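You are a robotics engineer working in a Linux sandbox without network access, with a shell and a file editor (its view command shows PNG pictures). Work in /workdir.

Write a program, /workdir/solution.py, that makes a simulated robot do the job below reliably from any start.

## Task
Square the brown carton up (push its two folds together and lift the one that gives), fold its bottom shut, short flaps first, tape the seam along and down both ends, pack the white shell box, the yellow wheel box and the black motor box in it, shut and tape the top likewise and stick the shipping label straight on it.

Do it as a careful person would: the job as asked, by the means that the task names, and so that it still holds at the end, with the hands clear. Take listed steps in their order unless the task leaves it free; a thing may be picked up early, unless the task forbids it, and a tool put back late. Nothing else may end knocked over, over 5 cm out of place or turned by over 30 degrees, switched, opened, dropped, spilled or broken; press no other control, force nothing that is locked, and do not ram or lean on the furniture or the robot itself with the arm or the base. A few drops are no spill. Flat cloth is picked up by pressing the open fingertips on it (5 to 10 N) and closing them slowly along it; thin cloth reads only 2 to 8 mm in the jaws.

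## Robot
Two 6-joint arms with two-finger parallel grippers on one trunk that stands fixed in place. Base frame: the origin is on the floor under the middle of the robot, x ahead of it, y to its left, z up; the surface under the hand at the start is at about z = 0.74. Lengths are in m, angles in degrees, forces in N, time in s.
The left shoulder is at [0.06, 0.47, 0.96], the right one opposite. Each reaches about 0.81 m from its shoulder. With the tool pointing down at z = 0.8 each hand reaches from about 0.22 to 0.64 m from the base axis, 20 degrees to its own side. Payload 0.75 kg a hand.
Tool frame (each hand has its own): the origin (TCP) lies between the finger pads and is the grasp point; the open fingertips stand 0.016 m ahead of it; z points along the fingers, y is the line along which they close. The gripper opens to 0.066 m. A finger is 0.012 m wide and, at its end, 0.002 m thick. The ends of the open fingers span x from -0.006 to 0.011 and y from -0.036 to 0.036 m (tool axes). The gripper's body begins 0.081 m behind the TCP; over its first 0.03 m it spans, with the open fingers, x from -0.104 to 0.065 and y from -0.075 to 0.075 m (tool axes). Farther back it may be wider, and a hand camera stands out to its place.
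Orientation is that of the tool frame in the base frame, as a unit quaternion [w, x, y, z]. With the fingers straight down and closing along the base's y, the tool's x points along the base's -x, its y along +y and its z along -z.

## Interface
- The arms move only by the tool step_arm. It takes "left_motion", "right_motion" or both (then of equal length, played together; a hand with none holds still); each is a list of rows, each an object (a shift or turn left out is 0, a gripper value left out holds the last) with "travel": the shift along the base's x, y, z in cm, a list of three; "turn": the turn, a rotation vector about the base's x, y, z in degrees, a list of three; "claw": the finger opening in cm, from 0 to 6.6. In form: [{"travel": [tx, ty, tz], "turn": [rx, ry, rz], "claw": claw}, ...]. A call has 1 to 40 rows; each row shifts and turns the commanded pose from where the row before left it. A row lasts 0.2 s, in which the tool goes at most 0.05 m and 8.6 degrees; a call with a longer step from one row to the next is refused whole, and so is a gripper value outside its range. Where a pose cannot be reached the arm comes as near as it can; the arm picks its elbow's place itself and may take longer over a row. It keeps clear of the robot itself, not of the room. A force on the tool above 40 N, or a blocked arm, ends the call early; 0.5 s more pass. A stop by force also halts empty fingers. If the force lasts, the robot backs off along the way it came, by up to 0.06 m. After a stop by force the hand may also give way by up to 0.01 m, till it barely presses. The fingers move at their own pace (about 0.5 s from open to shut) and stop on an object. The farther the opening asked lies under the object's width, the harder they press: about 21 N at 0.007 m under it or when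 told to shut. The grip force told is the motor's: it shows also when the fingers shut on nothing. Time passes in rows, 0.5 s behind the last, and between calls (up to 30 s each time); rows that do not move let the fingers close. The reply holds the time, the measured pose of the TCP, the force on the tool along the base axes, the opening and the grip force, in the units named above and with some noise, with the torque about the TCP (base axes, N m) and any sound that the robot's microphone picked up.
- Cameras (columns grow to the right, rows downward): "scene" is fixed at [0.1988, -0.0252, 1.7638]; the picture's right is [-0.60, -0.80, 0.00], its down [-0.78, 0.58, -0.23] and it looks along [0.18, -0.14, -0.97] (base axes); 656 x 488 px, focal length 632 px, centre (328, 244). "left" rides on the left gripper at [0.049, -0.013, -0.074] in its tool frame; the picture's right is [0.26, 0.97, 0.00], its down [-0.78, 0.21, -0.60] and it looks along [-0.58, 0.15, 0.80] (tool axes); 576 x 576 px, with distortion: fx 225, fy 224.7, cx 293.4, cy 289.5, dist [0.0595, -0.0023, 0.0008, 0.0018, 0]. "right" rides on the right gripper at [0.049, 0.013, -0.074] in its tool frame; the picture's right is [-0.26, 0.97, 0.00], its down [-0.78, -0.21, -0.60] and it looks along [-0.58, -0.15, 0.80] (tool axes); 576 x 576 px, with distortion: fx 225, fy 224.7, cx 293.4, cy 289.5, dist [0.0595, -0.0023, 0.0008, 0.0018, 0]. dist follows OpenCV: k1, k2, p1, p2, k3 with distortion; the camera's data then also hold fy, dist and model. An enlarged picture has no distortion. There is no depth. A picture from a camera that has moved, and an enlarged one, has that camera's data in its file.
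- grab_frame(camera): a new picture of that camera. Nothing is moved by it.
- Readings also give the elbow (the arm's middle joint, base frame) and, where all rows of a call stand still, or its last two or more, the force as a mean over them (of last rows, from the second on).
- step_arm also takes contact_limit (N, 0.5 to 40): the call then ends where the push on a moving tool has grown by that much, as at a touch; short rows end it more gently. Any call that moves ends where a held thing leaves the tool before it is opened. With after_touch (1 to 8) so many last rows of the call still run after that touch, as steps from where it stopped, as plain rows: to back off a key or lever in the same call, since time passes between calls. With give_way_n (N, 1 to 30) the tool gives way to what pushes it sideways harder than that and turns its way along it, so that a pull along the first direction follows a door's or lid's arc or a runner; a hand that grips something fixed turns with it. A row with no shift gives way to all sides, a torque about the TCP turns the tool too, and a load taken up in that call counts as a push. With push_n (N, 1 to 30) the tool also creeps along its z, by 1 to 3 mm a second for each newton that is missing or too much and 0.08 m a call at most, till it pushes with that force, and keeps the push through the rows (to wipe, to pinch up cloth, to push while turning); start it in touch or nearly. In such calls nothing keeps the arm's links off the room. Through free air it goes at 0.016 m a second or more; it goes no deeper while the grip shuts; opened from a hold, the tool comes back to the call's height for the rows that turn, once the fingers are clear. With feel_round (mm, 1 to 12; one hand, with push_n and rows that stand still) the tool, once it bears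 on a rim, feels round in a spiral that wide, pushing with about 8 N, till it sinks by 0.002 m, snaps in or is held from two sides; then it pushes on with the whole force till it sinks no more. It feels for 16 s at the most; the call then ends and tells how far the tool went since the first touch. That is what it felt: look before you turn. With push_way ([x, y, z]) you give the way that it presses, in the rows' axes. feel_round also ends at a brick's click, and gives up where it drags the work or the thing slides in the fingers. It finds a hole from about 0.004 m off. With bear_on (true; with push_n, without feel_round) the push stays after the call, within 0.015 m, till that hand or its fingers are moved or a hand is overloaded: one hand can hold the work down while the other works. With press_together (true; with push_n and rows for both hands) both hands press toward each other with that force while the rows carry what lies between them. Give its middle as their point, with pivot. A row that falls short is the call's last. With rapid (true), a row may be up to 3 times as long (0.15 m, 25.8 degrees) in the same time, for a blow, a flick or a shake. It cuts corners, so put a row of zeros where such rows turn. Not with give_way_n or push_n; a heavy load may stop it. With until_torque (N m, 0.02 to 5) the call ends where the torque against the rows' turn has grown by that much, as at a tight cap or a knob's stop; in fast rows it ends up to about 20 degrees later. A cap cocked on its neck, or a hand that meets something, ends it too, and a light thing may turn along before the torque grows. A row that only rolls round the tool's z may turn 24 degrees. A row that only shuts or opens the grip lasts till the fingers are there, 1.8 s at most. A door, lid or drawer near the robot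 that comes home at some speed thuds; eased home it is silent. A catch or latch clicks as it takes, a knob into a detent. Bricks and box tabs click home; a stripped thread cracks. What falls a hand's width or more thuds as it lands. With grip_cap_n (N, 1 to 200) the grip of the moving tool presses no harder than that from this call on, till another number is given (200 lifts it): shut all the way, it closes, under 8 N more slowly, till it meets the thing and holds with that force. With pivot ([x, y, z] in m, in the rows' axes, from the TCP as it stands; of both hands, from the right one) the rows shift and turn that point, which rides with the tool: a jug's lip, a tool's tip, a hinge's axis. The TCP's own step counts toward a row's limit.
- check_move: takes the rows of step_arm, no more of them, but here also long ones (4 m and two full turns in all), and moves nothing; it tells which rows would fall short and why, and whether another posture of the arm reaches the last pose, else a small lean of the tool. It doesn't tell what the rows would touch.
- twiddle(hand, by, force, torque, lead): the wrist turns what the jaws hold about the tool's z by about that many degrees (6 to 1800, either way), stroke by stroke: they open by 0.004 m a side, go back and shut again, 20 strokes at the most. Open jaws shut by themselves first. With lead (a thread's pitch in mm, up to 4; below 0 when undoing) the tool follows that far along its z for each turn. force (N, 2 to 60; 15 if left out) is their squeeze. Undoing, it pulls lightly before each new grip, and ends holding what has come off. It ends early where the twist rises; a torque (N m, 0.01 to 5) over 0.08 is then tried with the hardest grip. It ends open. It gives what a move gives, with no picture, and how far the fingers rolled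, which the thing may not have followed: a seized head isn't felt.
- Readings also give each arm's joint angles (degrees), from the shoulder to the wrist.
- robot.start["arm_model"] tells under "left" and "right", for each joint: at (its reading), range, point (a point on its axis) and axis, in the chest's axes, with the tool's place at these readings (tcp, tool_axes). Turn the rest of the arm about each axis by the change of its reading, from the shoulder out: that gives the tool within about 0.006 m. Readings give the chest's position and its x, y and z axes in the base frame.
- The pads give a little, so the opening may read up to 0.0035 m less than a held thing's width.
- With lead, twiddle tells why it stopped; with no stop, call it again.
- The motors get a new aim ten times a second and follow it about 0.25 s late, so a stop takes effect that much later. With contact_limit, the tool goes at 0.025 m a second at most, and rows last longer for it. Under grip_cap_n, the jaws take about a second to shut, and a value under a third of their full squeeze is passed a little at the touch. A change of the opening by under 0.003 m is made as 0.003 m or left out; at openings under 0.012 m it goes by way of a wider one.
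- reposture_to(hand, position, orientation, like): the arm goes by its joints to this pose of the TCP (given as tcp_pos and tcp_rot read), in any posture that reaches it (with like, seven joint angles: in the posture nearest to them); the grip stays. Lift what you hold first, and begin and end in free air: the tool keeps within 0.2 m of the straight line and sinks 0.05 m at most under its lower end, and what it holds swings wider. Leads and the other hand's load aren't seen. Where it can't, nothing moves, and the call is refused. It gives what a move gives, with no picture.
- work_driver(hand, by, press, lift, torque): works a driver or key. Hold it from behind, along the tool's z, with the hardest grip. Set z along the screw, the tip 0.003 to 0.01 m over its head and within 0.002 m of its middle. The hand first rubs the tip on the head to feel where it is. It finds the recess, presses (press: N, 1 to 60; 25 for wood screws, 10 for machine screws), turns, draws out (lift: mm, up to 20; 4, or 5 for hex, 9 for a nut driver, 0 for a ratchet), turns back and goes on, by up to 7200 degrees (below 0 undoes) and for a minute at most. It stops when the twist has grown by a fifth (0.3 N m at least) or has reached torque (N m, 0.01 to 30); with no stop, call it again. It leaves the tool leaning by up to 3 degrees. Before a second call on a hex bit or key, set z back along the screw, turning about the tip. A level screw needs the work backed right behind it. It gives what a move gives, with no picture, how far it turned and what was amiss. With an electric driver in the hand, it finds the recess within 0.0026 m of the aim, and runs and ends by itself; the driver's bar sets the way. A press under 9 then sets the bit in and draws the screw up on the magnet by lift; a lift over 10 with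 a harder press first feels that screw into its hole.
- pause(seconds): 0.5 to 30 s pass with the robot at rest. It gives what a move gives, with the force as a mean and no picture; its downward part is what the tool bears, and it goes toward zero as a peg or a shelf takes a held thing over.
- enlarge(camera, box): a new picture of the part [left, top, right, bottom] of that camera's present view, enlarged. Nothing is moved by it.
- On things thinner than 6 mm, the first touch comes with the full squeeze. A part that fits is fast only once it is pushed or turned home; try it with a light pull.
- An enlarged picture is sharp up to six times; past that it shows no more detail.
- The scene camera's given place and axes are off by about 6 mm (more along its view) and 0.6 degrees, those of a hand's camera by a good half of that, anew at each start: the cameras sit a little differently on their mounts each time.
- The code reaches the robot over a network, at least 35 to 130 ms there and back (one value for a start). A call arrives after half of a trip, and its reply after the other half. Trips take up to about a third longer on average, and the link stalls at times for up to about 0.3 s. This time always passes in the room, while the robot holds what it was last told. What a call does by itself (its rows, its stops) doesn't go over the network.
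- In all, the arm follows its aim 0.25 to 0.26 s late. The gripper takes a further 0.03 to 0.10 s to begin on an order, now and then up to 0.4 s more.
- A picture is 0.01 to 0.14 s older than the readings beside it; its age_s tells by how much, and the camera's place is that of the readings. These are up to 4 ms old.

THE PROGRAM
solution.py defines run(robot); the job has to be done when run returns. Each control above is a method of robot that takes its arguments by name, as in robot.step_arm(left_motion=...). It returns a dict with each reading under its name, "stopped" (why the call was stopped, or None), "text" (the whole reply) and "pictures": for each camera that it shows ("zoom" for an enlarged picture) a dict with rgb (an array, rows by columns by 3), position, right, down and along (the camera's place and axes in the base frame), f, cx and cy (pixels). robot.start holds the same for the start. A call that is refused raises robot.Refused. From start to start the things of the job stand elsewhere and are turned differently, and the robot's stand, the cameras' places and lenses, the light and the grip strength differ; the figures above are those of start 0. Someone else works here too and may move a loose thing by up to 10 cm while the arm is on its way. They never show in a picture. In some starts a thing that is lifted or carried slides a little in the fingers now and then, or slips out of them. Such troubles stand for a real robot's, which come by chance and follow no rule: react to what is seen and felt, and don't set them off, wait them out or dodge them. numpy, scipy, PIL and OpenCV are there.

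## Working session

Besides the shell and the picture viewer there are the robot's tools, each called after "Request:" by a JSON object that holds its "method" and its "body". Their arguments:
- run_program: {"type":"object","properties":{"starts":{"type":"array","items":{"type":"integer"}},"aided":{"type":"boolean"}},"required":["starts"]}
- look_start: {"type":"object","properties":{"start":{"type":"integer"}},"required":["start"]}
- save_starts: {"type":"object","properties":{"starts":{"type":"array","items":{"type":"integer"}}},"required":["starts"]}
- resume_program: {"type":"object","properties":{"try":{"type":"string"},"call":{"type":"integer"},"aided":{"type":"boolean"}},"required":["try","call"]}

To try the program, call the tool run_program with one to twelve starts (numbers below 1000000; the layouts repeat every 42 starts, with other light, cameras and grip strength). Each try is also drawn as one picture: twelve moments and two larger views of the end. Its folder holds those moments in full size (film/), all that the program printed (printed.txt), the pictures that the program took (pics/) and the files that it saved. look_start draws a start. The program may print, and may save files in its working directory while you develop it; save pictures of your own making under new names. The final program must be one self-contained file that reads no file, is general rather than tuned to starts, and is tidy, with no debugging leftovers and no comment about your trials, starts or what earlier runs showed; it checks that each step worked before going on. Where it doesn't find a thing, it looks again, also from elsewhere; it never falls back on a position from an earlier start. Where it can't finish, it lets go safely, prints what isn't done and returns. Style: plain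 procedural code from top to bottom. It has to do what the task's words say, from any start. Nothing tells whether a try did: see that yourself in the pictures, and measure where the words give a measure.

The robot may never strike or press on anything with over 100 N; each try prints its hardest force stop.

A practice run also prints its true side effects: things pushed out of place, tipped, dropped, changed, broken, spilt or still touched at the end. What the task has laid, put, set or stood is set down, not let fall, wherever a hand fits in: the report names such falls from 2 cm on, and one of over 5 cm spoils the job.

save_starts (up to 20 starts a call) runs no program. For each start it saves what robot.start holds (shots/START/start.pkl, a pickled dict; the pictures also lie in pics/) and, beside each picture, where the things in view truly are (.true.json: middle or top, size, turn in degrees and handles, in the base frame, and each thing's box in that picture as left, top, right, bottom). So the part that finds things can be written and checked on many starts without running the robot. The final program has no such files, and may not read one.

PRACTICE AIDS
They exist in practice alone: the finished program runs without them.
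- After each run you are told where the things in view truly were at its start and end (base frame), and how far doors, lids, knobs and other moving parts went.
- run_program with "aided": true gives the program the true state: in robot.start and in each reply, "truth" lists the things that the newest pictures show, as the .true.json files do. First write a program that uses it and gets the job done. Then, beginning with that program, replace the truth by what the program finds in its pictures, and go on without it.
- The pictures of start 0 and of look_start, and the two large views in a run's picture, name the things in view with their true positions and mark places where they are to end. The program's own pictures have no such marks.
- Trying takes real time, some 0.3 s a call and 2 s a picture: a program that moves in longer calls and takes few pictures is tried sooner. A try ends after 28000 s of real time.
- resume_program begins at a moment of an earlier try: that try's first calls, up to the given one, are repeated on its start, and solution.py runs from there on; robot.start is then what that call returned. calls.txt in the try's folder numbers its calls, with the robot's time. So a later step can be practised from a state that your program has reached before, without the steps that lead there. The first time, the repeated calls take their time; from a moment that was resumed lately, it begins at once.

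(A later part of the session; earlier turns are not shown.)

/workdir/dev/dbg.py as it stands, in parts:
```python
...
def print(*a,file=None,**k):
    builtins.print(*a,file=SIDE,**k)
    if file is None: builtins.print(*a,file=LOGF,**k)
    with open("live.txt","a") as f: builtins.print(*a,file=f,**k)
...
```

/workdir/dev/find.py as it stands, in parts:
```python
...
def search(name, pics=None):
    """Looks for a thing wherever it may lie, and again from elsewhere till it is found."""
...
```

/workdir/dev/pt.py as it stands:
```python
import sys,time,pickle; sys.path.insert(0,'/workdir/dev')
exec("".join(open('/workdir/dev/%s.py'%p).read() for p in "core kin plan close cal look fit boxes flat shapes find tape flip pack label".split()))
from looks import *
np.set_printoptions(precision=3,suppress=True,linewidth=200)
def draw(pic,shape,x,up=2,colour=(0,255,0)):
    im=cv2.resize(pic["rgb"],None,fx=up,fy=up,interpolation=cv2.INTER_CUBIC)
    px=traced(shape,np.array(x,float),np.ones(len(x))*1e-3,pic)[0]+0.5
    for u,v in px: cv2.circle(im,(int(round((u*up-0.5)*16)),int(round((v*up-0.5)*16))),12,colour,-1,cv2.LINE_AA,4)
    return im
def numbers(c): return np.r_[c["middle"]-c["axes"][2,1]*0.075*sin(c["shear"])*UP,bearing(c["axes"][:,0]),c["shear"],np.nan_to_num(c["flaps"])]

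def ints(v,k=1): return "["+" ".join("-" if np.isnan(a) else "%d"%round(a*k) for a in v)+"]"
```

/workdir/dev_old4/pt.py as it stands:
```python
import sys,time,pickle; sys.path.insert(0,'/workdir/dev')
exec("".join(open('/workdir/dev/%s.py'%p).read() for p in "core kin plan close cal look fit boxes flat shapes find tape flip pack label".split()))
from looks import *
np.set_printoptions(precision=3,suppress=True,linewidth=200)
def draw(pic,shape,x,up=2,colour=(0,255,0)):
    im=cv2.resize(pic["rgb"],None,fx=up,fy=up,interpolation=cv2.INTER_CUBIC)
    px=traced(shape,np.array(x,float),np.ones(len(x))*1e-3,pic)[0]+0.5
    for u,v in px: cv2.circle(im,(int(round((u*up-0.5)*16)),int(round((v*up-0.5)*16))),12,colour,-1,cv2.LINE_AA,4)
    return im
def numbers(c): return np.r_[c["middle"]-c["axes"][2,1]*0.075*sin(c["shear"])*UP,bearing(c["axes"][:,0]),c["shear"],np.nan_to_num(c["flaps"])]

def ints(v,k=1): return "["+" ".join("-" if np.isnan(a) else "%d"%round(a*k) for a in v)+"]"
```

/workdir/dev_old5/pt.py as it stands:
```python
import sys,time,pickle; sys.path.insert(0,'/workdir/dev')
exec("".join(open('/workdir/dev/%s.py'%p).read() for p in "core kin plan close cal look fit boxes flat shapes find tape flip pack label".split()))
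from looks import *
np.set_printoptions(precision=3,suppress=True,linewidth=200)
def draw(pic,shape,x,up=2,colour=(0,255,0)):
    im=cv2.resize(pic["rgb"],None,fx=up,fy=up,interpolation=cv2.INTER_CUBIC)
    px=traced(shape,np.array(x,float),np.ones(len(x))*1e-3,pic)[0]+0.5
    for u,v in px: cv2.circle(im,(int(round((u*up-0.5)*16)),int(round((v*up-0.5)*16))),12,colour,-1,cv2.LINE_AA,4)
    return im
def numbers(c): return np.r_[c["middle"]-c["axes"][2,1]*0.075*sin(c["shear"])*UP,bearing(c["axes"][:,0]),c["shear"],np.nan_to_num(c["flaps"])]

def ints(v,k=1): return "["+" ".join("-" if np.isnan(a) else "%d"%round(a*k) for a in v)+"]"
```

```bash
cd /workdir && for s in 7 14; do echo "=== $s"; sed -n '/MARK turn_over/,$p' runs/128_start$s/log.txt | cut -c1-135 | grep -v "^   black\|^   yellow\|^   white\|^   gun\|MARK tape_\|MARK fetch\|MARK put" | head -$((s==7?24:50)); done
```

```text
=== 7
## MARK turn_over call 340 t=590.2
   std [361 -150 791] -44.1 th90 [-1 -1 -47 -51] q[39] err [0 0 -2] -0.0 -0 [-1 -1 -1 -2]
   std [361 -149 792] -44.2 th90 [-1 -1 -47 -51] q[39] err [0 0 -1] -0.0 -0 [-1 -1 -1 -1]
   std [361 -149 792] -44.1 th90 [-1 -1 -47 -51] q[38] err [0 0 -1] 0.0 -0 [-1 -1 -1 -1]
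   std [361 -149 792] -44.0 th90 [-1 -1 -47 -51] q[38] err [0 0 -1] 0.1 -0 [-1 -1 -1 -1]
   std [363 -148 794] -44.4 th90 [-1 -1 4 -5] q[39] err [0 0 1] -0.0 -0 [-1 -1 -1 -1]
## MARK pack call 422 t=738.8
  !! call 425 stopped in row 10 (left hand): the force on the tool passed its limit at 40 N (the readings are from after the stop); the
  !! call 430 stopped in row 4 (left hand): the force on the tool passed its limit at 42 N (the readings are from after the stop); the 
## MARK crease_short_flaps call 432 t=752.8
   std [361 -178 793] -34.5 th91 [56 56 3 -5] q[31] err [0 -1 0] 0.1 0 [54 55 -2 -1]
  !! call 439 stopped in row 6 (left hand): the force on the tool passed its limit at 46 N (the readings are from after the stop); the 
  !! call 442 stopped in row 4 (left hand): the force on the tool passed its limit at 46 N (the readings are from after the stop); the 
  !! call 445 stopped in row 4 (left hand): the force on the tool passed its limit at 47 N (the readings are from after the stop); the 
## MARK catch_short_flaps False call 447 t=771.2
## MARK shut False call 447 t=771.2
   std [361 -210 793] -35.1 th90 [52 56 4 -5] q[21 17 29 23 22 29] err [-1 -1 0] 0.1 -0 [51 55 -1 -1]
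  !! call 457 stopped in row 11 (left hand): the force on the tool passed its limit at 40 N (the readings are from after the stop); the
## MARK crease_short_flaps call 461 t=796.2
  !! call 462 stopped in row 2 (left hand): the force on the tool passed its limit at 40 N (the readings are from after the stop); the 
   NOT FOUND [361 -210 793] -35.1 th90 [52 56 4 -5] q[20 19] err [5 0 0] 0.7 -0 [51 55 -1 -1]
   NOT FOUND [361 -210 793] -35.1 th90 [52 56 4 -5] q[23 22] err [5 0 0] 0.7 -0 [51 55 -1 -1]
   NOT FOUND [361 -210 793] -35.1 th90 [52 56 4 -5] q[24 24] err [5 0 0] 0.7 -0 [51 55 -1 -1]
   std [358 -211 792] -35.6 th90 [60 56 5 -5] q[26 26] err [1 0 0] 0.2 -1 [59 54 1 -2]
=== 14
## MARK turn_over call 357 t=600.6
   std [371 -146 788] -44.5 th92 [0 2 -48 -52] q[42] err [-2 -2 -4] -0.4 -0 [0 1 -1 -1]
   std [371 -146 788] -44.5 th92 [-1 2 -48 -51] q[42] err [-2 -2 -5] -0.3 -0 [-1 1 -1 0]
   std [371 -147 788] -44.4 th92 [0 2 -49 -51] q[41] err [-2 -2 -4] -0.2 -0 [0 1 -2 0]
   std [371 -146 789] -44.5 th92 [-1 2 -48 -51] q[40] err [-2 -2 -4] -0.4 -0 [-1 1 -1 0]
   std [374 -142 791] -45.4 th92 [0 1 2 -9] q[36] err [-1 -2 -2] -0.3 -0 [0 0 -1 -1]
## MARK pack call 437 t=744.5
  !! call 440 stopped in row 10 (left hand): the force on the tool passed its limit at 41 N (the readings are from after the stop); the
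  !! call 445 stopped in row 4 (left hand): the force on the tool passed its limit at 47 N (the readings are from after the stop); the 
## MARK crease_short_flaps call 447 t=758.3
   std [369 -177 789] -33.5 th91 [54 56 2 -8] q[30] err [-4 -2 -3] -0.4 -1 [53 55 -2 0]
  !! call 454 stopped in row 5 (left hand): the force on the tool passed its limit at 44 N (the readings are from after the stop); the 
  !! call 457 stopped in row 4 (right hand): the force on the tool passed its limit at 50 N (the readings are from after the stop); the
  !! call 460 stopped in row 4 (right hand): the force on the tool passed its limit at 54 N (the readings are from after the stop); the
## MARK catch_short_flaps False call 462 t=775.8
## MARK shut False call 462 t=775.8
   std [369 -199 789] -23.5 th90 [53 53 2 -8] q[27 25 32 28 24 32] err [-2 -3 -3] -0.4 -0 [52 51 -2 0]
  !! call 471 stopped in row 12 (left hand): the force on the tool passed its limit at 40 N (the readings are from after the stop); the
  !! call 476 stopped in row 5 (left hand): the force on the tool passed its limit at 40 N (the readings are from after the stop); the 
## MARK crease_short_flaps call 478 t=803.5
   std [358 -209 790] -22.2 th90 [63 55 1 2] q[30] err [-3 -3 -2] -0.4 -1 [62 54 -2 10]
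  !! call 490 stopped in row 2 (left hand): the force on the tool passed its limit at 40 N (the readings are from after the stop); the 
## MARK catch_short_flaps False call 493 t=823.0
## MARK shut False call 493 t=823.0
  !! call 494 right hand out of reach, approached as far as the arm can: row 5 (row 5: joint 5 at its end (1 is at the shoulder); short
   std [392 -170 790] -64.7 th90 [56 55 3 -7] q[8 8 8 14 20 27] err [-2 -2 -2] -0.6 0 [54 53 0 2]
  !! call 504 stopped in row 9 (left hand): the force on the tool passed its limit at 40 N (the readings are from after the stop); the 
## MARK crease_short_flaps call 509 t=852.4
   std [399 -184 789] -63.7 th90 [44 51 2 -7] q[32] err [-2 -2 -3] -0.3 -0 [11 26 0 1]
## MARK catch_short_flaps True call 526 t=873.6
   std [399 -185 789] -63.7 th90 [87 96 56 12] q[33 29] err [-2 -2 -3] -0.4 0 [0 -8 1 0]
   std [405 -183 788] -61.6 th90 [91 90 15 91] q[38] err [-1 -2 -4] -0.1 -0 [1 0 0 1]
   std [403 -186 788] -62.2 th91 [91 90 90 89] q[43 38] err [-3 -3 -4] -0.5 0 [1 0 4 -1]
## MARK shut True call 566 t=925.5
   wall 1 50 [-45 48 0]
   wall 1 50 [-10 12 0]
   wall -1 -56 [-2 0 0]
   wall -1 -56 [-24 0 0]
   wall -1 -56 [-24 0 0]
   wall -1 -56 [-20 0 0]
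   wall -1 -56 [-24 0 -4]
  !! call 701 heard: snap
## MARK lay_tape True call 704 t=1078.8
   std [428 -227 788] -60.4 th90 [90 90 91 90] q[33] err [-2 -3 -4] 0.1 -0 [0 0 1 -1]
   tape [78 75 72 69 70 1 86]
   tape [78 75 72 69 70 1 86]
   std [428 -227 788] -60.7 th91 [90 90 91 91] q[36 26 21] err [-2 -2 -4] -0.1 0 [0 0 1 1]
   std [429 -228 788] -62.5 th91 [90 90 90 90] q[36 33] err [-3 -3 -4] -0.5 0 [0 0 0 -1]
## MARK shut True call 766 t=1162.1
   wall 1 50 [-45 49 0]
```

```bash
cd /workdir && grep -h "MARK crease" -B1 -A2 runs/128_start{2,3,4,9,12,21,26,38,1}/log.txt | grep "std" | cut -c1-70 | paste - - - - | cut -c1-250 | awk '{$1=$1};1' | sed 's/ q\[[0-9 ]*\]//g; s/err[^s]*//g'; cat dev/ra.py
```

```text
std [371 -147 868] -46.2 th90 [60 58 1 -8] std [366 -149 795] -43.5 th91 [56 54 -5 -6] std [379 -155 866] -45.9 th89 [55 56 -1 -7] std [363 -150 791] -42.8 th91 [57
std [374 -150 867] -45.7 th90 [58 59 0 -7] std [363 -146 792] -44.1 th88 [58 55 -5 -2] std [377 -151 868] -45.2 th89 [57 57 1 -8] std [365 -153 794] -40.7 th92 [56
std [375 -160 863] -44.9 th89 [54 56 0 -6] std [362 -155 788] -43.2 th92 [56 54 -6 -1] std [377 -155 867] -45.3 th88 [60 57 -2 -7] std [357 -147 793] -42.8 th88 [57
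std [378 -157 867] -47.4 th91 [58 57 -1 -6] std [361 -154 794] -42.4 th89 [56 56 -8 1] std [372 -144 866] -45.4 th90 [56 57 1 -10] std [362 -156 791] -43.5 th92 [56
std [378 -157 867] -44.6 th89 [59 56 2 -8] std [360 -157 793] -42.3 th92 [58 54 -7 -2] 
"""ra.py run a b: aims, true(corrected) poses and trims in the estimated carton's axes"""
import sys,re,pickle
exec(open('/workdir/dev/pt.py').read())
run,a,b=sys.argv[1],int(sys.argv[2]),int(sys.argv[3])
log={n:k for n,_,_,k in pickle.load(open(f'/workdir/runs/{run}/aims.pkl','rb'))}
for blk in open(f'/workdir/runs/{run}/texts.txt').read().split('--- ')[1:]:
    n=int(blk.split()[0])
    if a<=n<=b and 'left_tcp_pos' in blk and 'step_arm' in blk[:20] and n in log:
        S.update(pickle.loads(log[n])); S["last"]={m[1]:eval(m[2]) for m in re.finditer(r'^((?:left|right)_[a-z_ ]+): (.*)$',blk,re.M)}
        rim,seam=standing(); A=np.column_stack([seam,across(seam),UP])
        print(n," | ".join("%s %s e%s r%s F%s o%.0f"%(h[0],ints((pose(h)[0]-rim)@A,1e3),ints(miss(h)@A,1e3),ints(rotvec(pose(h)[1]@S["aim"][h][1].T)@A),ints(force(h)@A),1e3*opening(h)) for h in HANDS),"STOP" if "stopped" in blk else "")
```

```bash
cd /workdir && python3 - <<'E'
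import re,glob,numpy as np
for f in sorted(glob.glob('runs/12[1278]_*/log.txt')):
    mark=''; prev=None; out=[]
    for l in open(f):
        if 'MARK' in l: mark=l.split()[2]+'@'+l.split('call')[1].split()[0]
        m=re.search(r'^\s+(\w+) .*moved \[(.*)\]',l)
        if m and np.linalg.norm([int(x) for x in m[2].split()][:2])>22 and m[1]!='label': out.append("%s %s after %s"%(m[1],m[2],mark))
        if 'SEARCH' in l or 'TILT' in l or 'NOT FOUND' in l: out.append(l.strip()[:12]+' '+mark)
    print(f[5:16],"; ".join(out)[:420])
E
for s in 4 38; do sed -n '/MARK clear/,/MARK square call/p' runs/128_start$s/log.txt | cut -c1-110; done
```

```text
121_start0/ gun 38 24 0 after down@855
121_start16 
121_start19 
121_start24 NOT FOUND [3 creased@164; NOT FOUND [3 creased@164; NOT FOUND [3 creased@164
121_start5/ 
122_start0/ NOT FOUND [3 creased@442; NOT FOUND [3 creased@442; NOT FOUND [3 creased@442; NOT FOUND [3 creased@442; gun 5 -25 0 after shut@871; SEARCH gun shut@871; gun 23 -35 1 after shut@871
122_start16 gun -48 -120 0 after gun@685; SEARCH gun shut@765; gun -21 36 1 after shut@765
122_start24 
122_start32 
127_start24 
128_start1/ gun 16 32 1 after lay_tape@527; gun 18 30 1 after lay_tape@527; SEARCH gun lay_tape@527; gun -21 276 -2 after lay_tape@527; gun [337 -25 lay_tape@527; gun 1 287 0 after lay_tape@527; gun [359 -24 lay_tape@527; gun -96 290 -1 after lay_tape@527; gun [262 -23 lay_tape@527; gun 149 207 0 after lay_tape@527; gun [507 -32 lay_tape@527
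128_start12 
128_start14 gun 23 -6 0 after lay_tape@704
128_start2/ 
128_start21 
128_start26 
128_start3/ 
128_start38 
128_start4/ 
128_start7/ NOT FOUND [3 crease_short_flaps@461; NOT FOUND [3 crease_short_flaps@461; NOT FOUND [3 crease_short_flaps@461
128_start9/ yellow 30 -73 -2 after get_bearings@37
## MARK clear_table call 76 t=147.8
   lie [429 -154 748] -98.6 th3 [0 0 -2 0] q[37] err [4 1 1] -0.3 1 [0 0 -2 0]
   lie [380 -103 748] -92.0 th2 [0 -1 -2 0] q[36] err [4 0 1] -0.2 -0 [- -1 -2 0]
## MARK place_flat call 97 t=182.4
## MARK square_up call 114 t=225.6
   lie [377 -106 745] -89.7 th2 [0 -1 -2 0] q[23 17 16 40] err [0 1 -1] -0.2 -0 [- -1 -2 0]
## MARK place_flat call 119 t=231.9
## MARK square_up call 133 t=274.1
   lie [378 -104 745] -89.6 th2 [0 -1 -1 0] q[22 19 19 41] err [0 0 -2] -0.3 -0 [- -1 -1 0]
## MARK place_flat call 137 t=279.5
## MARK square_up call 151 t=322.4
   lie [376 -29 819] -88.9 th90 [0 1 1 0] q[39 24 7 13] err [2 0 1] -0.4 -0 [0 1 1 0]
## MARK square call 155 t=327.9
## MARK clear_table call 86 t=179.9
   lie [444 -281 743] -111.1 th1 [0 -1 -2 0] q[37] err [1 2 -3] 0.2 -1 [0 -1 -2 0]
   lie [367 -221 744] -96.9 th0 [1 -2 -2 0] q[40] err [1 2 -3] 0.3 -2 [- -2 -2 0]
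   lie [361 -221 744] -93.7 th0 [1 -1 -2 0] q[39] err [0 3 -2] 0.3 -2 [- -1 -2 0]
   lie [357 -222 744] -92.7 th0 [0 -1 -2 0] q[38] err [0 2 -2] 0.4 -2 [- -1 -2 0]
   lie [349 -224 743] -92.3 th0 [0 -1 -2 0] q[38] err [0 2 -3] 0.2 -2 [- -1 -2 0]
## MARK place_flat call 147 t=285.9
## MARK square_up call 161 t=327.4
   lie [352 -145 816] -91.8 th89 [0 0 -1 0] q[43 37 8 8] err [0 0 -2] 0.3 -0 [0 0 -1 0]
## MARK square call 166 t=333.7
```

```bash
cd /workdir && sed -n '/MARK shut True call 505/,$p' runs/128_start1/side.txt | cut -c1-150 | head -22; python3 - <<'E'
import re
for blk in open('runs/128_start1/texts.txt').read().split('--- ')[1:]:
    n=int(blk.split()[0])
    if 508<=n<=528 and 'right_tcp_pos' in blk:
        g=lambda k:re.search(k+r': (.*)',blk)[1]
        print(n,g('t'),g('right_tcp_pos'),g('right_opening'),g('right_gripper_force'),g('right_ft_force'),re.findall('heard.*|stopped.{50}',blk))
E
for s in 21:206 9:519; do sed -n "/MARK shut True call ${s#*:}/,/lay_tape False/p" runs/128_start${s%:*}/side.txt | cut -c1-110 | grep -v "^     seen" | tail -32 | awk 'NR%2==0 || /wall|MARK|!!|Tap/'; done
```

```text
## MARK shut True call 505 t=822.2
   gun [358 -527 770] 7 q0.58 err [2 -1 1] -0.3 moved [0 -1 0]
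     seen [183 -303 32] true [192 -292 106]
## MARK fetch_gun True call 520 t=856.2
  !! call 521 heard: thud / stopped in row 12 (right hand): the held thing left the tool; the commanded pose is now the measured one
   GUN NOT SEEN q0.07
145,-45,0   525 est [146 3 -29] o0.0 M [-12] thud
Taping broken off: the gun has slipped.
88,100,0    526 est [92 -116 107] o0.0 M [12] thud
## MARK lay_tape False call 527 t=874.4
   gun [374 -496 771] 55 q0.07 no truth moved [16 32 1]
   gun [375 -497 771] 54 q0.08 no truth moved [18 30 1]
SEARCH gun
   gun [337 -251 768] -41 q0.12 err [-262 -48 -4] -80.0 TILT 90 moved [-21 276 -2]
   gun [359 -240 770] -39 q0.10 err [-240 -37 -2] -77.6 TILT 90 moved [1 287 0]
   gun [262 -237 769] -47 q0.11 err [-337 -34 -3] -85.5 TILT 90 moved [-96 290 -1]
   gun [507 -320 769] 39 q0.10 err [-92 -117 -3] -0.2 TILT 90 moved [149 207 0]
Stopped, as the gun can't be found. Not done: shutting and taping the top, sticking the label on.
## END call 598 rss 357
508 833.0 [0.4017, -0.5191, 0.8799] 0.0498 0.1 [2.8, -0.4, -2.8] []
510 835.2 [0.4047, -0.5212, 0.8145] 0.0498 0.2 [1.2, 0.7, 3.4] []
511 835.9 [0.4045, -0.5202, 0.8116] 0.0498 0.1 [1.7, -0.3, 2.3] []
512 837.3 [0.4034, -0.5175, 0.7626] 0.0498 0.0 [0.8, -0.3, 2.6] []
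513 840.5 [0.4015, -0.5174, 0.7603] 0.0221 9.5 [0.5, -1.2, 2.9] []
514 844.8 [0.4996, -0.5069, 0.9601] 0.0221 9.1 [0.6, -0.8, -8.9] []
515 846.2 [0.4996, -0.5063, 0.9613] 0.0218 31.4 [1.7, 0.2, -8.3] []
516 847.6 [0.4619, -0.5126, 1.0709] 0.0218 31.1 [0.4, 0.1, -8.1] []
517 854.6 [0.4624, -0.5123, 1.0775] 0.0218 31.0 [3.2, -0.9, -3.8] []
518 855.4 [0.4638, -0.5121, 1.0781] 0.0218 31.2 [-7.8, 1.1, -8.2] []
519 856.2 [0.4634, -0.5136, 1.0785] 0.0218 31.6 [-7.1, 0.4, -9.1] []
521 860.5 [0.5428, -0.356, 1.0266] 0.0 23.8 [-3.0, 1.3, -2.0] ['heard: thud', 'stopped in row 12 (right hand): the held thing left the t']
522 861.3 [0.5428, -0.356, 1.0267] 0.0 23.3 [-3.0, -0.2, -1.5] []
523 862.1 [0.5418, -0.3563, 1.026] 0.0 23.0 [-6.1, 0.7, -2.2] []
525 865.8 [0.6108, -0.3488, 0.9135] 0.0 22.6 [-10.6, 1.9, 0.7] []
526 873.2 [0.3867, -0.3145, 1.1473] 0.0 23.0 [6.1, 0.6, 3.5] []
527 874.4 [0.3861, -0.3145, 1.1471] 0.0 23.3 [5.7, 0.6, 2.7] []
528 876.4 [0.3858, -0.3145, 1.1469] 0.0447 0.1 [0.6, 0.2, 0.8] []
131,-49,0   240 est [130 2 -41] o22.4 M [-18] 
   wall 1 42 [-45 0 5]
137,-40,0   241 est [137 1 -32] o22.4 M [-20] 
125,-43,2   244 est [116 13 -35] o22.4 M [-22] 
125,-46,4   246 est [114 11 -35] o22.4 M [-71] 
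125,-49,6   248 est [111 9 -34] o22.4 M [-90] 
125,-52,8   250 est [105 9 -34] o22.4 M [-107] 
125,-55,10  252 est [95 9 -32] o22.4 M [-102] 
   wall 1 42 [-40 0 5]
131,-35,0   256 est [130 2 -40] o22.4 M [-28] 
125,-40,3   258 est [111 1 -35] o22.4 M [-21] 
125,-42,5   260 est [102 2 -32] o22.4 M [-21] 
125,-46,7   262 est [96 2 -31] o22.4 M [-56] 
125,-48,9   264 est [96 1 -30] o22.4 M [-90] 
131,-39,0   266 est [131 2 -33] o22.4 M [-10] 
   wall 1 42 [-35 0 5]
Taping broken off: the tape doesn't take.
## MARK lay_tape False call 268 t=471.6
## MARK shut True call 519 t=903.7
   gun [360 -481 770] 10 q0.60 err [5 -2 1] -0.6 moved [0 0 0]
## MARK fetch_gun True call 535 t=940.4
145,-45,0   540 est [147 0 -39] o21.6 M [-34] 
131,-45,0   544 est [133 -1 -45] o21.6 M [-34] 
125,-50,3   546 est [123 0 -54] o21.6 M [-51] rip snap
   wall 1 50 [-45 54 0]
Taping broken off: the strip has torn.
  !! call 549 heard: snap
## MARK lay_tape False call 550 t=964.0
```

View /workdir/runs/128_start1/film.png

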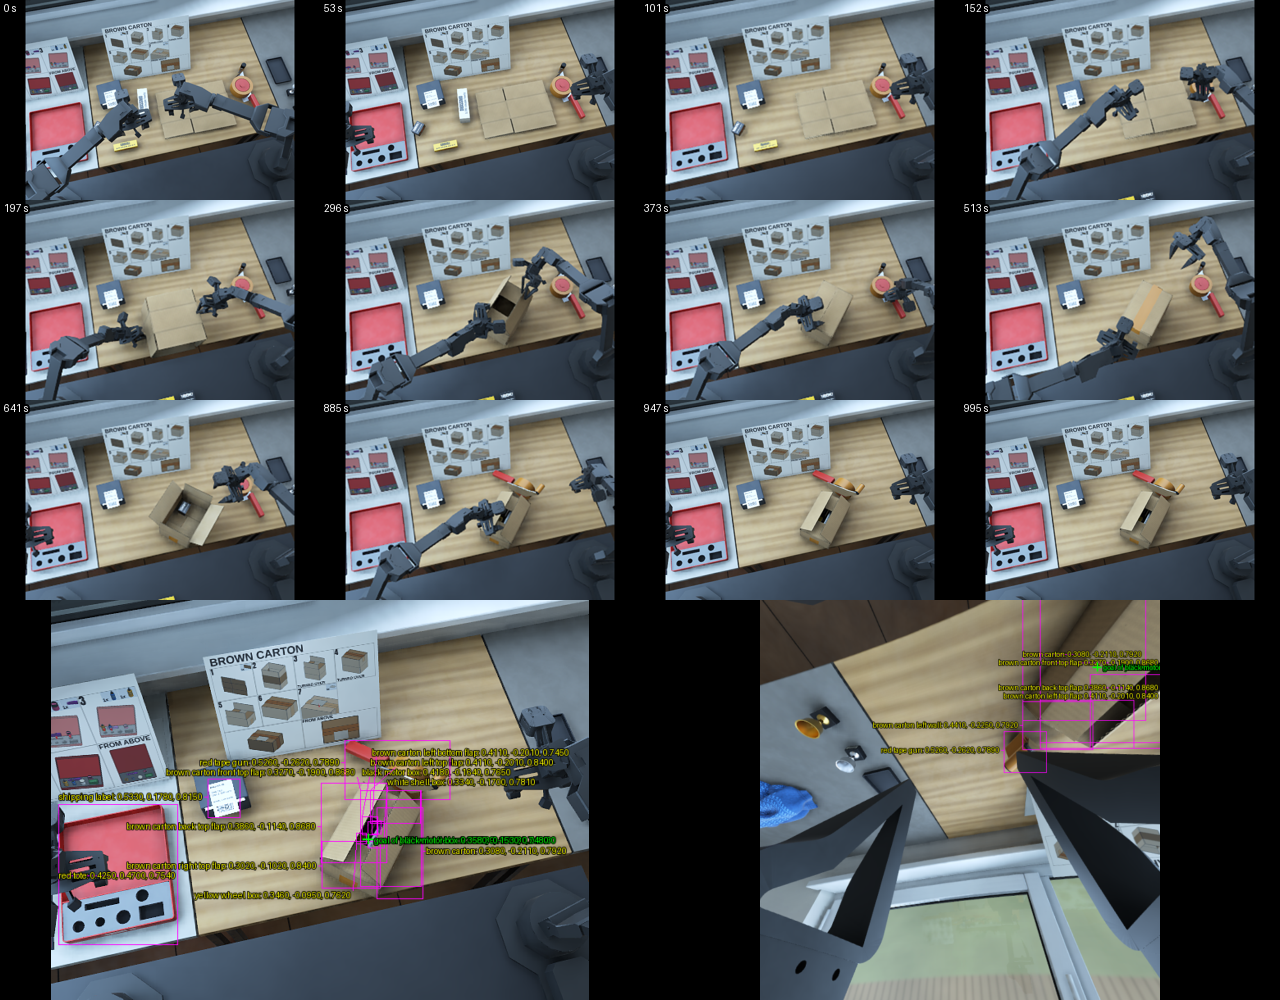

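```bash
cd /workdir && sed -n "/MARK stand call/,/lay_tape False/p" runs/128_start21/side.txt | grep "std\|seen\|wall\|MARK\|!!" | cut -c1-110; sed -n "/lay_tape False/,/MARK tape_far/p" runs/128_start21/side.txt | grep "std\|seen\|wall" | cut -c1-110; python3 dev/ra.py 128_start21 232 241 | cut -c1-150; for f in runs/128_*/log.txt; do echo ${f:9:7} $(grep " wall " $f | sed 's/ *wall//; s/\[//; s/\]//' | tr '\n' '|' | cut -c1-230); done
```

```text
## MARK stand call 142 t=295.9
## MARK crease_short_flaps call 149 t=308.3
   std [377 -155 867] -45.3 th88 [60 57 -2 -7] q[36] err [0 0 0] -0.3 0 [0 1 -2 1]
## MARK catch_short_flaps True call 167 t=329.4
   std [382 -165 869] -39.9 th94 [91 94 56 36] q[35 28] err [3 1 -2] 0.8 3 [4 -9 -2 9]
   std [379 -142 865] -27.9 th93 [90 89 30 89] q[44] err [3 0 -1] -0.1 0 [0 -1 -1 -1]
   std [376 -146 865] -27.7 th92 [90 89 90 89] q[49 40] err [2 2 -1] -0.2 0 [0 -1 1 -1]
## MARK shut True call 206 t=382.4
## MARK fetch_gun True call 220 t=417.4
     seen [145 2 -36] true [144 2 -31]
     seen [135 1 -62] true [136 0 -58]
  !! call 229 stopped in row 2 (right hand): the force on the tool passed its limit at 40 N (the readings are 
   wall 1 42 [-45 0 5]
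     seen [148 -16 -46] true [161 14 -41]
   wall 1 42 [-40 0 5]
     seen [140 15 -27] true [170 43 -22]
   wall 1 42 [-35 0 5]
## MARK lay_tape False call 268 t=471.6
## MARK stand call 446 t=766.1
## MARK turn_over call 446 t=766.1
   std [358 -147 793] -44.1 th88 [1 0 -48 -48] q[44] err [1 0 0] -0.1 -0 [1 0 0 0]
   std [358 -147 793] -44.1 th88 [1 1 -48 -48] q[42] err [1 1 0] -0.1 -0 [1 1 -1 1]
   std [358 -147 793] -44.1 th88 [1 1 -49 -48] q[39] err [1 0 0] -0.1 0 [1 1 -1 0]
   std [358 -146 793] -44.0 th88 [1 1 -48 -48] q[41] err [1 1 0] 0.0 -0 [1 1 0 0]
   std [357 -149 794] -43.2 th88 [2 0 -6 -1] q[35] err [1 -1 1] -0.3 0 [2 0 -2 0]
## MARK pack call 528 t=918.9
## MARK crease_short_flaps call 534 t=930.3
   std [357 -147 793] -42.8 th88 [57 58 -5 -2] q[39] err [2 1 1] -0.2 0 [0 2 0 -1]
## MARK catch_short_flaps True call 554 t=953.2
   std [359 -147 790] -42.3 th88 [87 96 56 12] q[36 30] err [2 2 -2] -0.2 0 [-1 -8 1 -1]
   std [359 -149 792] -42.0 th88 [90 90 15 91] q[41] err [2 -1 0] -0.1 0 [0 0 -1 1]
   std [359 -147 790] -42.2 th88 [90 91 89 91] q[46 37] err [2 2 -2] -0.1 -0 [0 1 1 1]
## MARK shut True call 596 t=1008.4
     seen [103 -315 34] true [134 -290 108]
## MARK fetch_gun True call 610 t=1042.2
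     seen [181 -78 -67] true [167 -47 10]
     seen [146 0 -38] true [146 1 -35]
     seen [138 1 -52] true [138 2 -47]
   wall 1 50 [-45 47 0]
     seen [133 1 -43] true [134 1 -39]
   wall 1 50 [-10 13 0]
## MARK tape_far_end call 626 t=1060.2
     seen [96 2 18] true [92 1 21]
     seen [96 -8 11] true [92 -7 13]
     seen [48 -3 11] true [44 -4 14]
     seen [14 -1 11] true [11 -1 14]
     seen [-10 -2 10] true [-12 -4 13]
     seen [-47 -4 10] true [-50 -7 13]
     seen [-81 -9 11] true [-86 -10 14]
## MARK tape_top call 657 t=1091.0
     seen [-135 8 -3] true [-137 7 -4]
     seen [-132 11 -5] true [-135 7 -7]
   wall -1 -76 [-2 8 0]
     seen [-132 3 -1] true [-137 -4 -6]
     seen [-134 -2 -27] true [-136 -2 -28]
   wall -1 -68 [-24 25 1]
     seen [-182 1 -28] true [-183 -4 -26]
  !! call 678 heard: snap
## MARK lay_tape True call 679 t=1119.5
## MARK put_gun_back call 691 t=1146.3
   std [358 -147 793] -42.7 th88 [90 90 89 88] q[32] err [2 0 1] -0.2 -0 [0 1 -1 -2]
## MARK seal call 703 t=1163.0
## MARK take_label call 717 t=1184.4
## MARK lay_label call 729 t=1203.6
## MARK stick_label True call 747 t=1258.5
   std [342 -135 867] -32.6 th94 [90 90 90 91] q[30 32 26] err [3 1 2] -0.0 1 [2 1 38 38]
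   std [341 -133 864] -32.2 th92 [90 89 90 89] q[44 38] err [2 3 -2] -0.1 0 [0 -1 0 -1]
     seen [41 -330 34] true [102 -311 36]
     seen [129 -65 6] true [168 -44 10]
     seen [145 0 -38] true [146 2 -33]
     seen [136 1 -41] true [137 1 -37]
   wall 1 50 [-45 47 0]
     seen [134 2 -52] true [134 3 -48]
   wall 1 50 [-10 20 0]
232 l [-50 7 22] e[12 -6 5] r[-4 -4 2] F[-1 0 17] o66 | r [280 -16 75] e[8 -5 -15] r[-1 -1 0] F[14 6 -5] o22 
233 l [-50 7 22] e[12 -6 5] r[-4 -4 2] F[-1 0 17] o66 | r [279 -16 77] e[10 -6 -13] r[-1 -2 0] F[19 7 -4] o22 
234 l [-50 7 22] e[12 -6 5] r[-4 -4 1] F[0 1 18] o66 | r [276 -16 78] e[10 -6 -12] r[-1 -2 0] F[19 7 -4] o22 
235 l [-50 7 22] e[12 -6 5] r[-4 -4 1] F[-1 0 17] o66 | r [274 -17 77] e[11 -7 -12] r[0 -2 0] F[20 7 -4] o23 
236 l [-50 7 22] e[12 -6 5] r[-4 -4 1] F[-1 1 18] o66 | r [270 -16 77] e[10 -7 -12] r[0 -2 0] F[18 6 -5] o23 
237 l [-50 7 22] e[12 -6 5] r[-4 -4 1] F[0 1 18] o66 | r [269 -16 76] e[13 -8 -12] r[0 -3 0] F[19 7 -5] o23 
238 l [-50 7 22] e[12 -6 5] r[-4 -4 1] F[-1 1 18] o66 | r [265 -14 75] e[12 -7 -14] r[0 -3 0] F[20 7 -5] o23 
239 l [-50 7 22] e[12 -6 5] r[-4 -4 1] F[0 0 18] o66 | r [262 -15 74] e[13 -8 -14] r[0 -3 0] F[20 6 -6] o23 
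240 l [-50 7 22] e[12 -6 5] r[-4 -4 1] F[-1 0 17] o66 | r [287 -15 85] e[-1 -2 -2] r[0 -1 0] F[-13 -6 -5] o22 
241 l [-50 7 22] e[12 -6 5] r[-4 -4 1] F[0 0 17] o66 | r [294 -14 94] e[0 -1 -2] r[-1 -1 0] F[-13 -7 -7] o22 
start1/ 1 50 -45 51 -2| 1 50 -10 18 -2| -1 -78 -2 16 -2| -1 -78 -24 35 -2|
start12 1 50 -45 53 0| 1 50 -10 18 0| -1 -78 -2 13 0| -1 -78 -24 35 0| 1 50 -45 46 0| 1 50 -10 11 0| -1 -76 -2 7 0| -1 -70 -24 24 3|
start14 1 50 -45 46 0| 1 50 -10 10 0| -1 -78 -2 15 0| -1 -78 -24 34 0| 1 50 -45 48 0| 1 50 -10 12 0| -1 -56 -2 0 0| -1 -56 -24 0 0| -1 -56 -24 0 0| -1 -56 -20 0 0| -1 -56 -24 0 -4| 1 50 -45 49 0| 1 50 -10 14 0| -1 -72 -2 0 4| -1 -70 -24
start2/ 1 50 -45 46 0| 1 50 -10 11 0| -1 -78 -2 17 0| -1 -78 -24 36 0| 1 50 -45 48 0| 1 50 -10 16 0| -1 -76 -2 12 0| -1 -70 -24 27 5|
start21 1 42 -45 0 5| 1 42 -40 0 5| 1 42 -35 0 5| 1 50 -45 47 0| 1 50 -10 20 0| -1 -78 -2 13 0| -1 -78 -24 35 1| 1 50 -45 47 0| 1 50 -10 13 0| -1 -76 -2 8 0| -1 -68 -24 25 1|
start26 1 50 -45 0 8| 1 50 -40 38 8| 1 50 -10 7 8| -1 -78 -2 14 0| -1 -78 -24 37 0| 1 50 -45 49 0| 1 50 -10 13 0| -1 -76 -2 6 0| -1 -70 -24 23 0|
start3/ 1 50 -45 48 0| 1 50 -10 14 0| -1 -78 -2 13 0| -1 -78 -24 35 0| 1 50 -45 46 0| 1 50 -10 11 0| -1 -76 -2 11 0| -1 -70 -24 24 0|
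start38 1 50 -45 48 0| 1 50 -10 13 0| -1 -78 -2 18 0| -1 -78 -24 35 1| 1 50 -45 51 0| 1 50 -10 14 0| -1 -76 -2 15 0| -1 -72 -24 0 8| -1 -70 -24 0 12| -1 -72 -20 0 12| -1 -72 -24 0 12|
start4/ 1 50 -45 49 -3| 1 50 -10 17 -3| -1 -78 -2 13 -3| -1 -78 -24 34 -3| 1 50 -45 49 0| 1 50 -10 14 0| -1 -76 -2 9 0| -1 -70 -24 24 0|
start7/ 1 50 -45 48 0| 1 50 -10 12 1| -1 -78 -2 0 9| -1 -78 -24 29 11|
start9/ 1 50 -45 52 0| 1 50 -10 18 0| -1 -78 -2 14 0| -1 -78 -24 35 3| 1 50 -45 54 0| 1 50 -45 51 0| 1 50 -10 19 0| -1 -78 -2 13 0| -1 -72 -24 26 9|
```

```bash
cd /workdir && python3 - <<'E'
import re,glob
for f in sorted(glob.glob('runs/12[78]_*/log.txt')):
    t=open(f).read(); out=[]
    for part in t.split('MARK crease_short_flaps')[1:3] if 'crease_short' in t else t.split('MARK creased')[1:3]:
        part=part.split('MARK shut')[0]
        out.append(" ".join("%s,%s,%.0f,th%s"%(m[0],m[1],float(m[2]),m[3]) for m in re.findall(r'std \[(\d+) (-?\d+) \d+\] (\S+) th(\d+)',part)))
    print(f[9:16]," || ".join(out))
E
grep -h "!!" runs/128_start{2,3,9,21,26}/log.txt | grep -v snap | cut -c1-100; grep -B3 -A1 "!! call.*stopped" runs/128_start{2,3,9,26}/log.txt | grep MARK | cut -c10-80
```

```text
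start24 374,-159,-42,th87 379,-153,-42,th88 374,-159,-41,th87 || 369,-153,-41,th92 369,-153,-41,th93 370,-155,-40,th92
start1/ 378,-157,-45,th89 374,-159,-42,th88 377,-155,-42,th88 374,-158,-42,th88 || 360,-157,-42,th92 362,-157,-42,th92 363,-157,-41,th92 361,-157,-41,th92
start12 375,-160,-45,th89 371,-162,-42,th88 376,-154,-42,th88 372,-161,-42,th88 || 362,-155,-43,th92 366,-161,-42,th92 366,-160,-42,th93 366,-161,-42,th93
start14 377,-157,-46,th91 377,-155,-44,th88 384,-151,-44,th88 379,-155,-43,th88 || 369,-177,-34,th91
start2/ 371,-147,-46,th90 368,-145,-44,th89 374,-143,-43,th89 369,-142,-43,th89 || 366,-149,-44,th91 368,-148,-43,th90 367,-152,-42,th90 367,-152,-42,th90
start21 377,-155,-45,th88 382,-165,-40,th94 379,-142,-28,th93 376,-146,-28,th92 || 357,-147,-43,th88 359,-147,-42,th88 359,-149,-42,th88 359,-147,-42,th88
start26 378,-157,-47,th91 378,-161,-44,th90 380,-157,-43,th91 379,-160,-43,th91 || 361,-154,-42,th89 362,-156,-42,th89 362,-156,-42,th89 362,-155,-42,th89
start3/ 379,-155,-46,th89 377,-155,-43,th89 380,-148,-43,th89 377,-154,-42,th89 || 363,-150,-43,th91 366,-154,-42,th91 366,-153,-42,th91 367,-153,-42,th91
start38 372,-144,-45,th90 367,-146,-41,th87 371,-138,-41,th87 367,-145,-41,th87 || 362,-156,-44,th92 365,-159,-42,th92 365,-157,-42,th92 365,-160,-42,th92
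start4/ 374,-150,-46,th90 372,-151,-42,th89 369,-143,-35,th93 366,-145,-35,th93 || 363,-146,-44,th88 368,-149,-43,th90 370,-150,-42,th89 370,-148,-42,th90
start7/ 377,-153,-46,th91 378,-155,-43,th89 380,-149,-42,th90 378,-155,-42,th90 || 361,-178,-34,th91
start9/ 377,-151,-45,th89 374,-155,-41,th87 376,-148,-41,th88 373,-155,-41,th87 || 365,-153,-41,th92 369,-155,-40,th92 367,-154,-40,th92 369,-156,-39,th92
  !! call 618 stopped in row 1 (right hand): the force on the tool passed its limit at 40 N (the rea
  !! call 613 stopped in row 1 (right hand): the force on the tool passed its limit at 40 N (the rea
  !! call 57 stopped in row 5 (left hand): the force on the tool passed its limit at 40 N (the readi
  !! call 751 stopped in row 1 (left hand): the force on the tool passed its limit at 40 N (the read
  !! call 229 stopped in row 2 (right hand): the force on the tool passed its limit at 40 N (the rea
  !! call 671 stopped in row 1 (left hand): the force on the tool passed its limit at 40 N (the read
start2/log.txt-## MARK take_label call 590 t=1031.6
start2/log.txt-## MARK lay_label call 602 t=1052.0
start3/log.txt-## MARK take_label call 586 t=986.6
start3/log.txt-## MARK lay_label call 598 t=1006.2
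start9/log.txt-## MARK take_label call 721 t=1226.0
start9/log.txt-## MARK lay_label call 733 t=1245.3
start26/log.txt-## MARK take_label call 641 t=1036.1
start26/log.txt-## MARK lay_label call 653 t=1056.4
```

```bash
cd /workdir; ls dev; wc -l dev/*.py; cat dev/mk.sh dev/b.sh; cat dev/x.py; cat /tmp/e.py
```

```text
b.sh
boxes.py
cal.py
calt.py
close.py
core.py
dbg.py
drv.py
dry.py
fake.py
find.py
fit.py
flat.py
flip.py
geo.py
gundbg.py
ident.py
ik.py
job.py
kin.py
label.py
lg.sh
logs.py
look.py
looks.py
mk.sh
mon.sh
out
pack.py
plan.py
pt.py
ra.py
rc.py
rd.py
shapes.py
sheet.py
spy.py
stubs.py
t.py
tape.py
tools.py
v.sh
x.py
x_close.py
x_tape.py
    88 dev/boxes.py
   140 dev/cal.py
    22 dev/calt.py
   103 dev/close.py
   333 dev/core.py
   194 dev/dbg.py
    16 dev/drv.py
    71 dev/dry.py
    55 dev/fake.py
   173 dev/find.py
   137 dev/fit.py
   156 dev/flat.py
    35 dev/flip.py
    56 dev/geo.py
    21 dev/gundbg.py
    23 dev/ident.py
     9 dev/ik.py
   256 dev/job.py
    58 dev/kin.py
    43 dev/label.py
    21 dev/logs.py
    38 dev/look.py
    16 dev/looks.py
    54 dev/pack.py
    95 dev/plan.py
    12 dev/pt.py
    11 dev/ra.py
     9 dev/rc.py
    11 dev/rd.py
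    69 dev/shapes.py
    15 dev/sheet.py
   122 dev/spy.py
    81 dev/stubs.py
     4 dev/t.py
   231 dev/tape.py
    30 dev/tools.py
     1 dev/x.py
    19 dev/x_close.py
    41 dev/x_tape.py
  2869 total
#!/bin/bash
# usage: mk.sh parts...   -> solution.py
cd /workdir; out=solution.py; : > $out
for p in "$@"; do cat dev/$p.py >> $out; echo >> $out; done
python3 -c "import ast;ast.parse(open('/workdir/solution.py').read())"
#!/bin/bash
cd /workdir; bash dev/mk.sh core kin plan close cal look fit boxes flat shapes find tape flip pack label job dbg spy x
TAIL=1; LIMIT=1400
import re
def sub(f,a,b):
    s=open('dev/'+f).read(); assert s.count(a)==1,(f,a,s.count(a)); open('dev/'+f,'w').write(s.replace(a,b))
def block(f,start,end,new):
    s=open('dev/'+f).read(); i=s.index(start); j=s.index(end,i) if end else len(s); open('dev/'+f,'w').write(s[:i]+new+s[j:])
```

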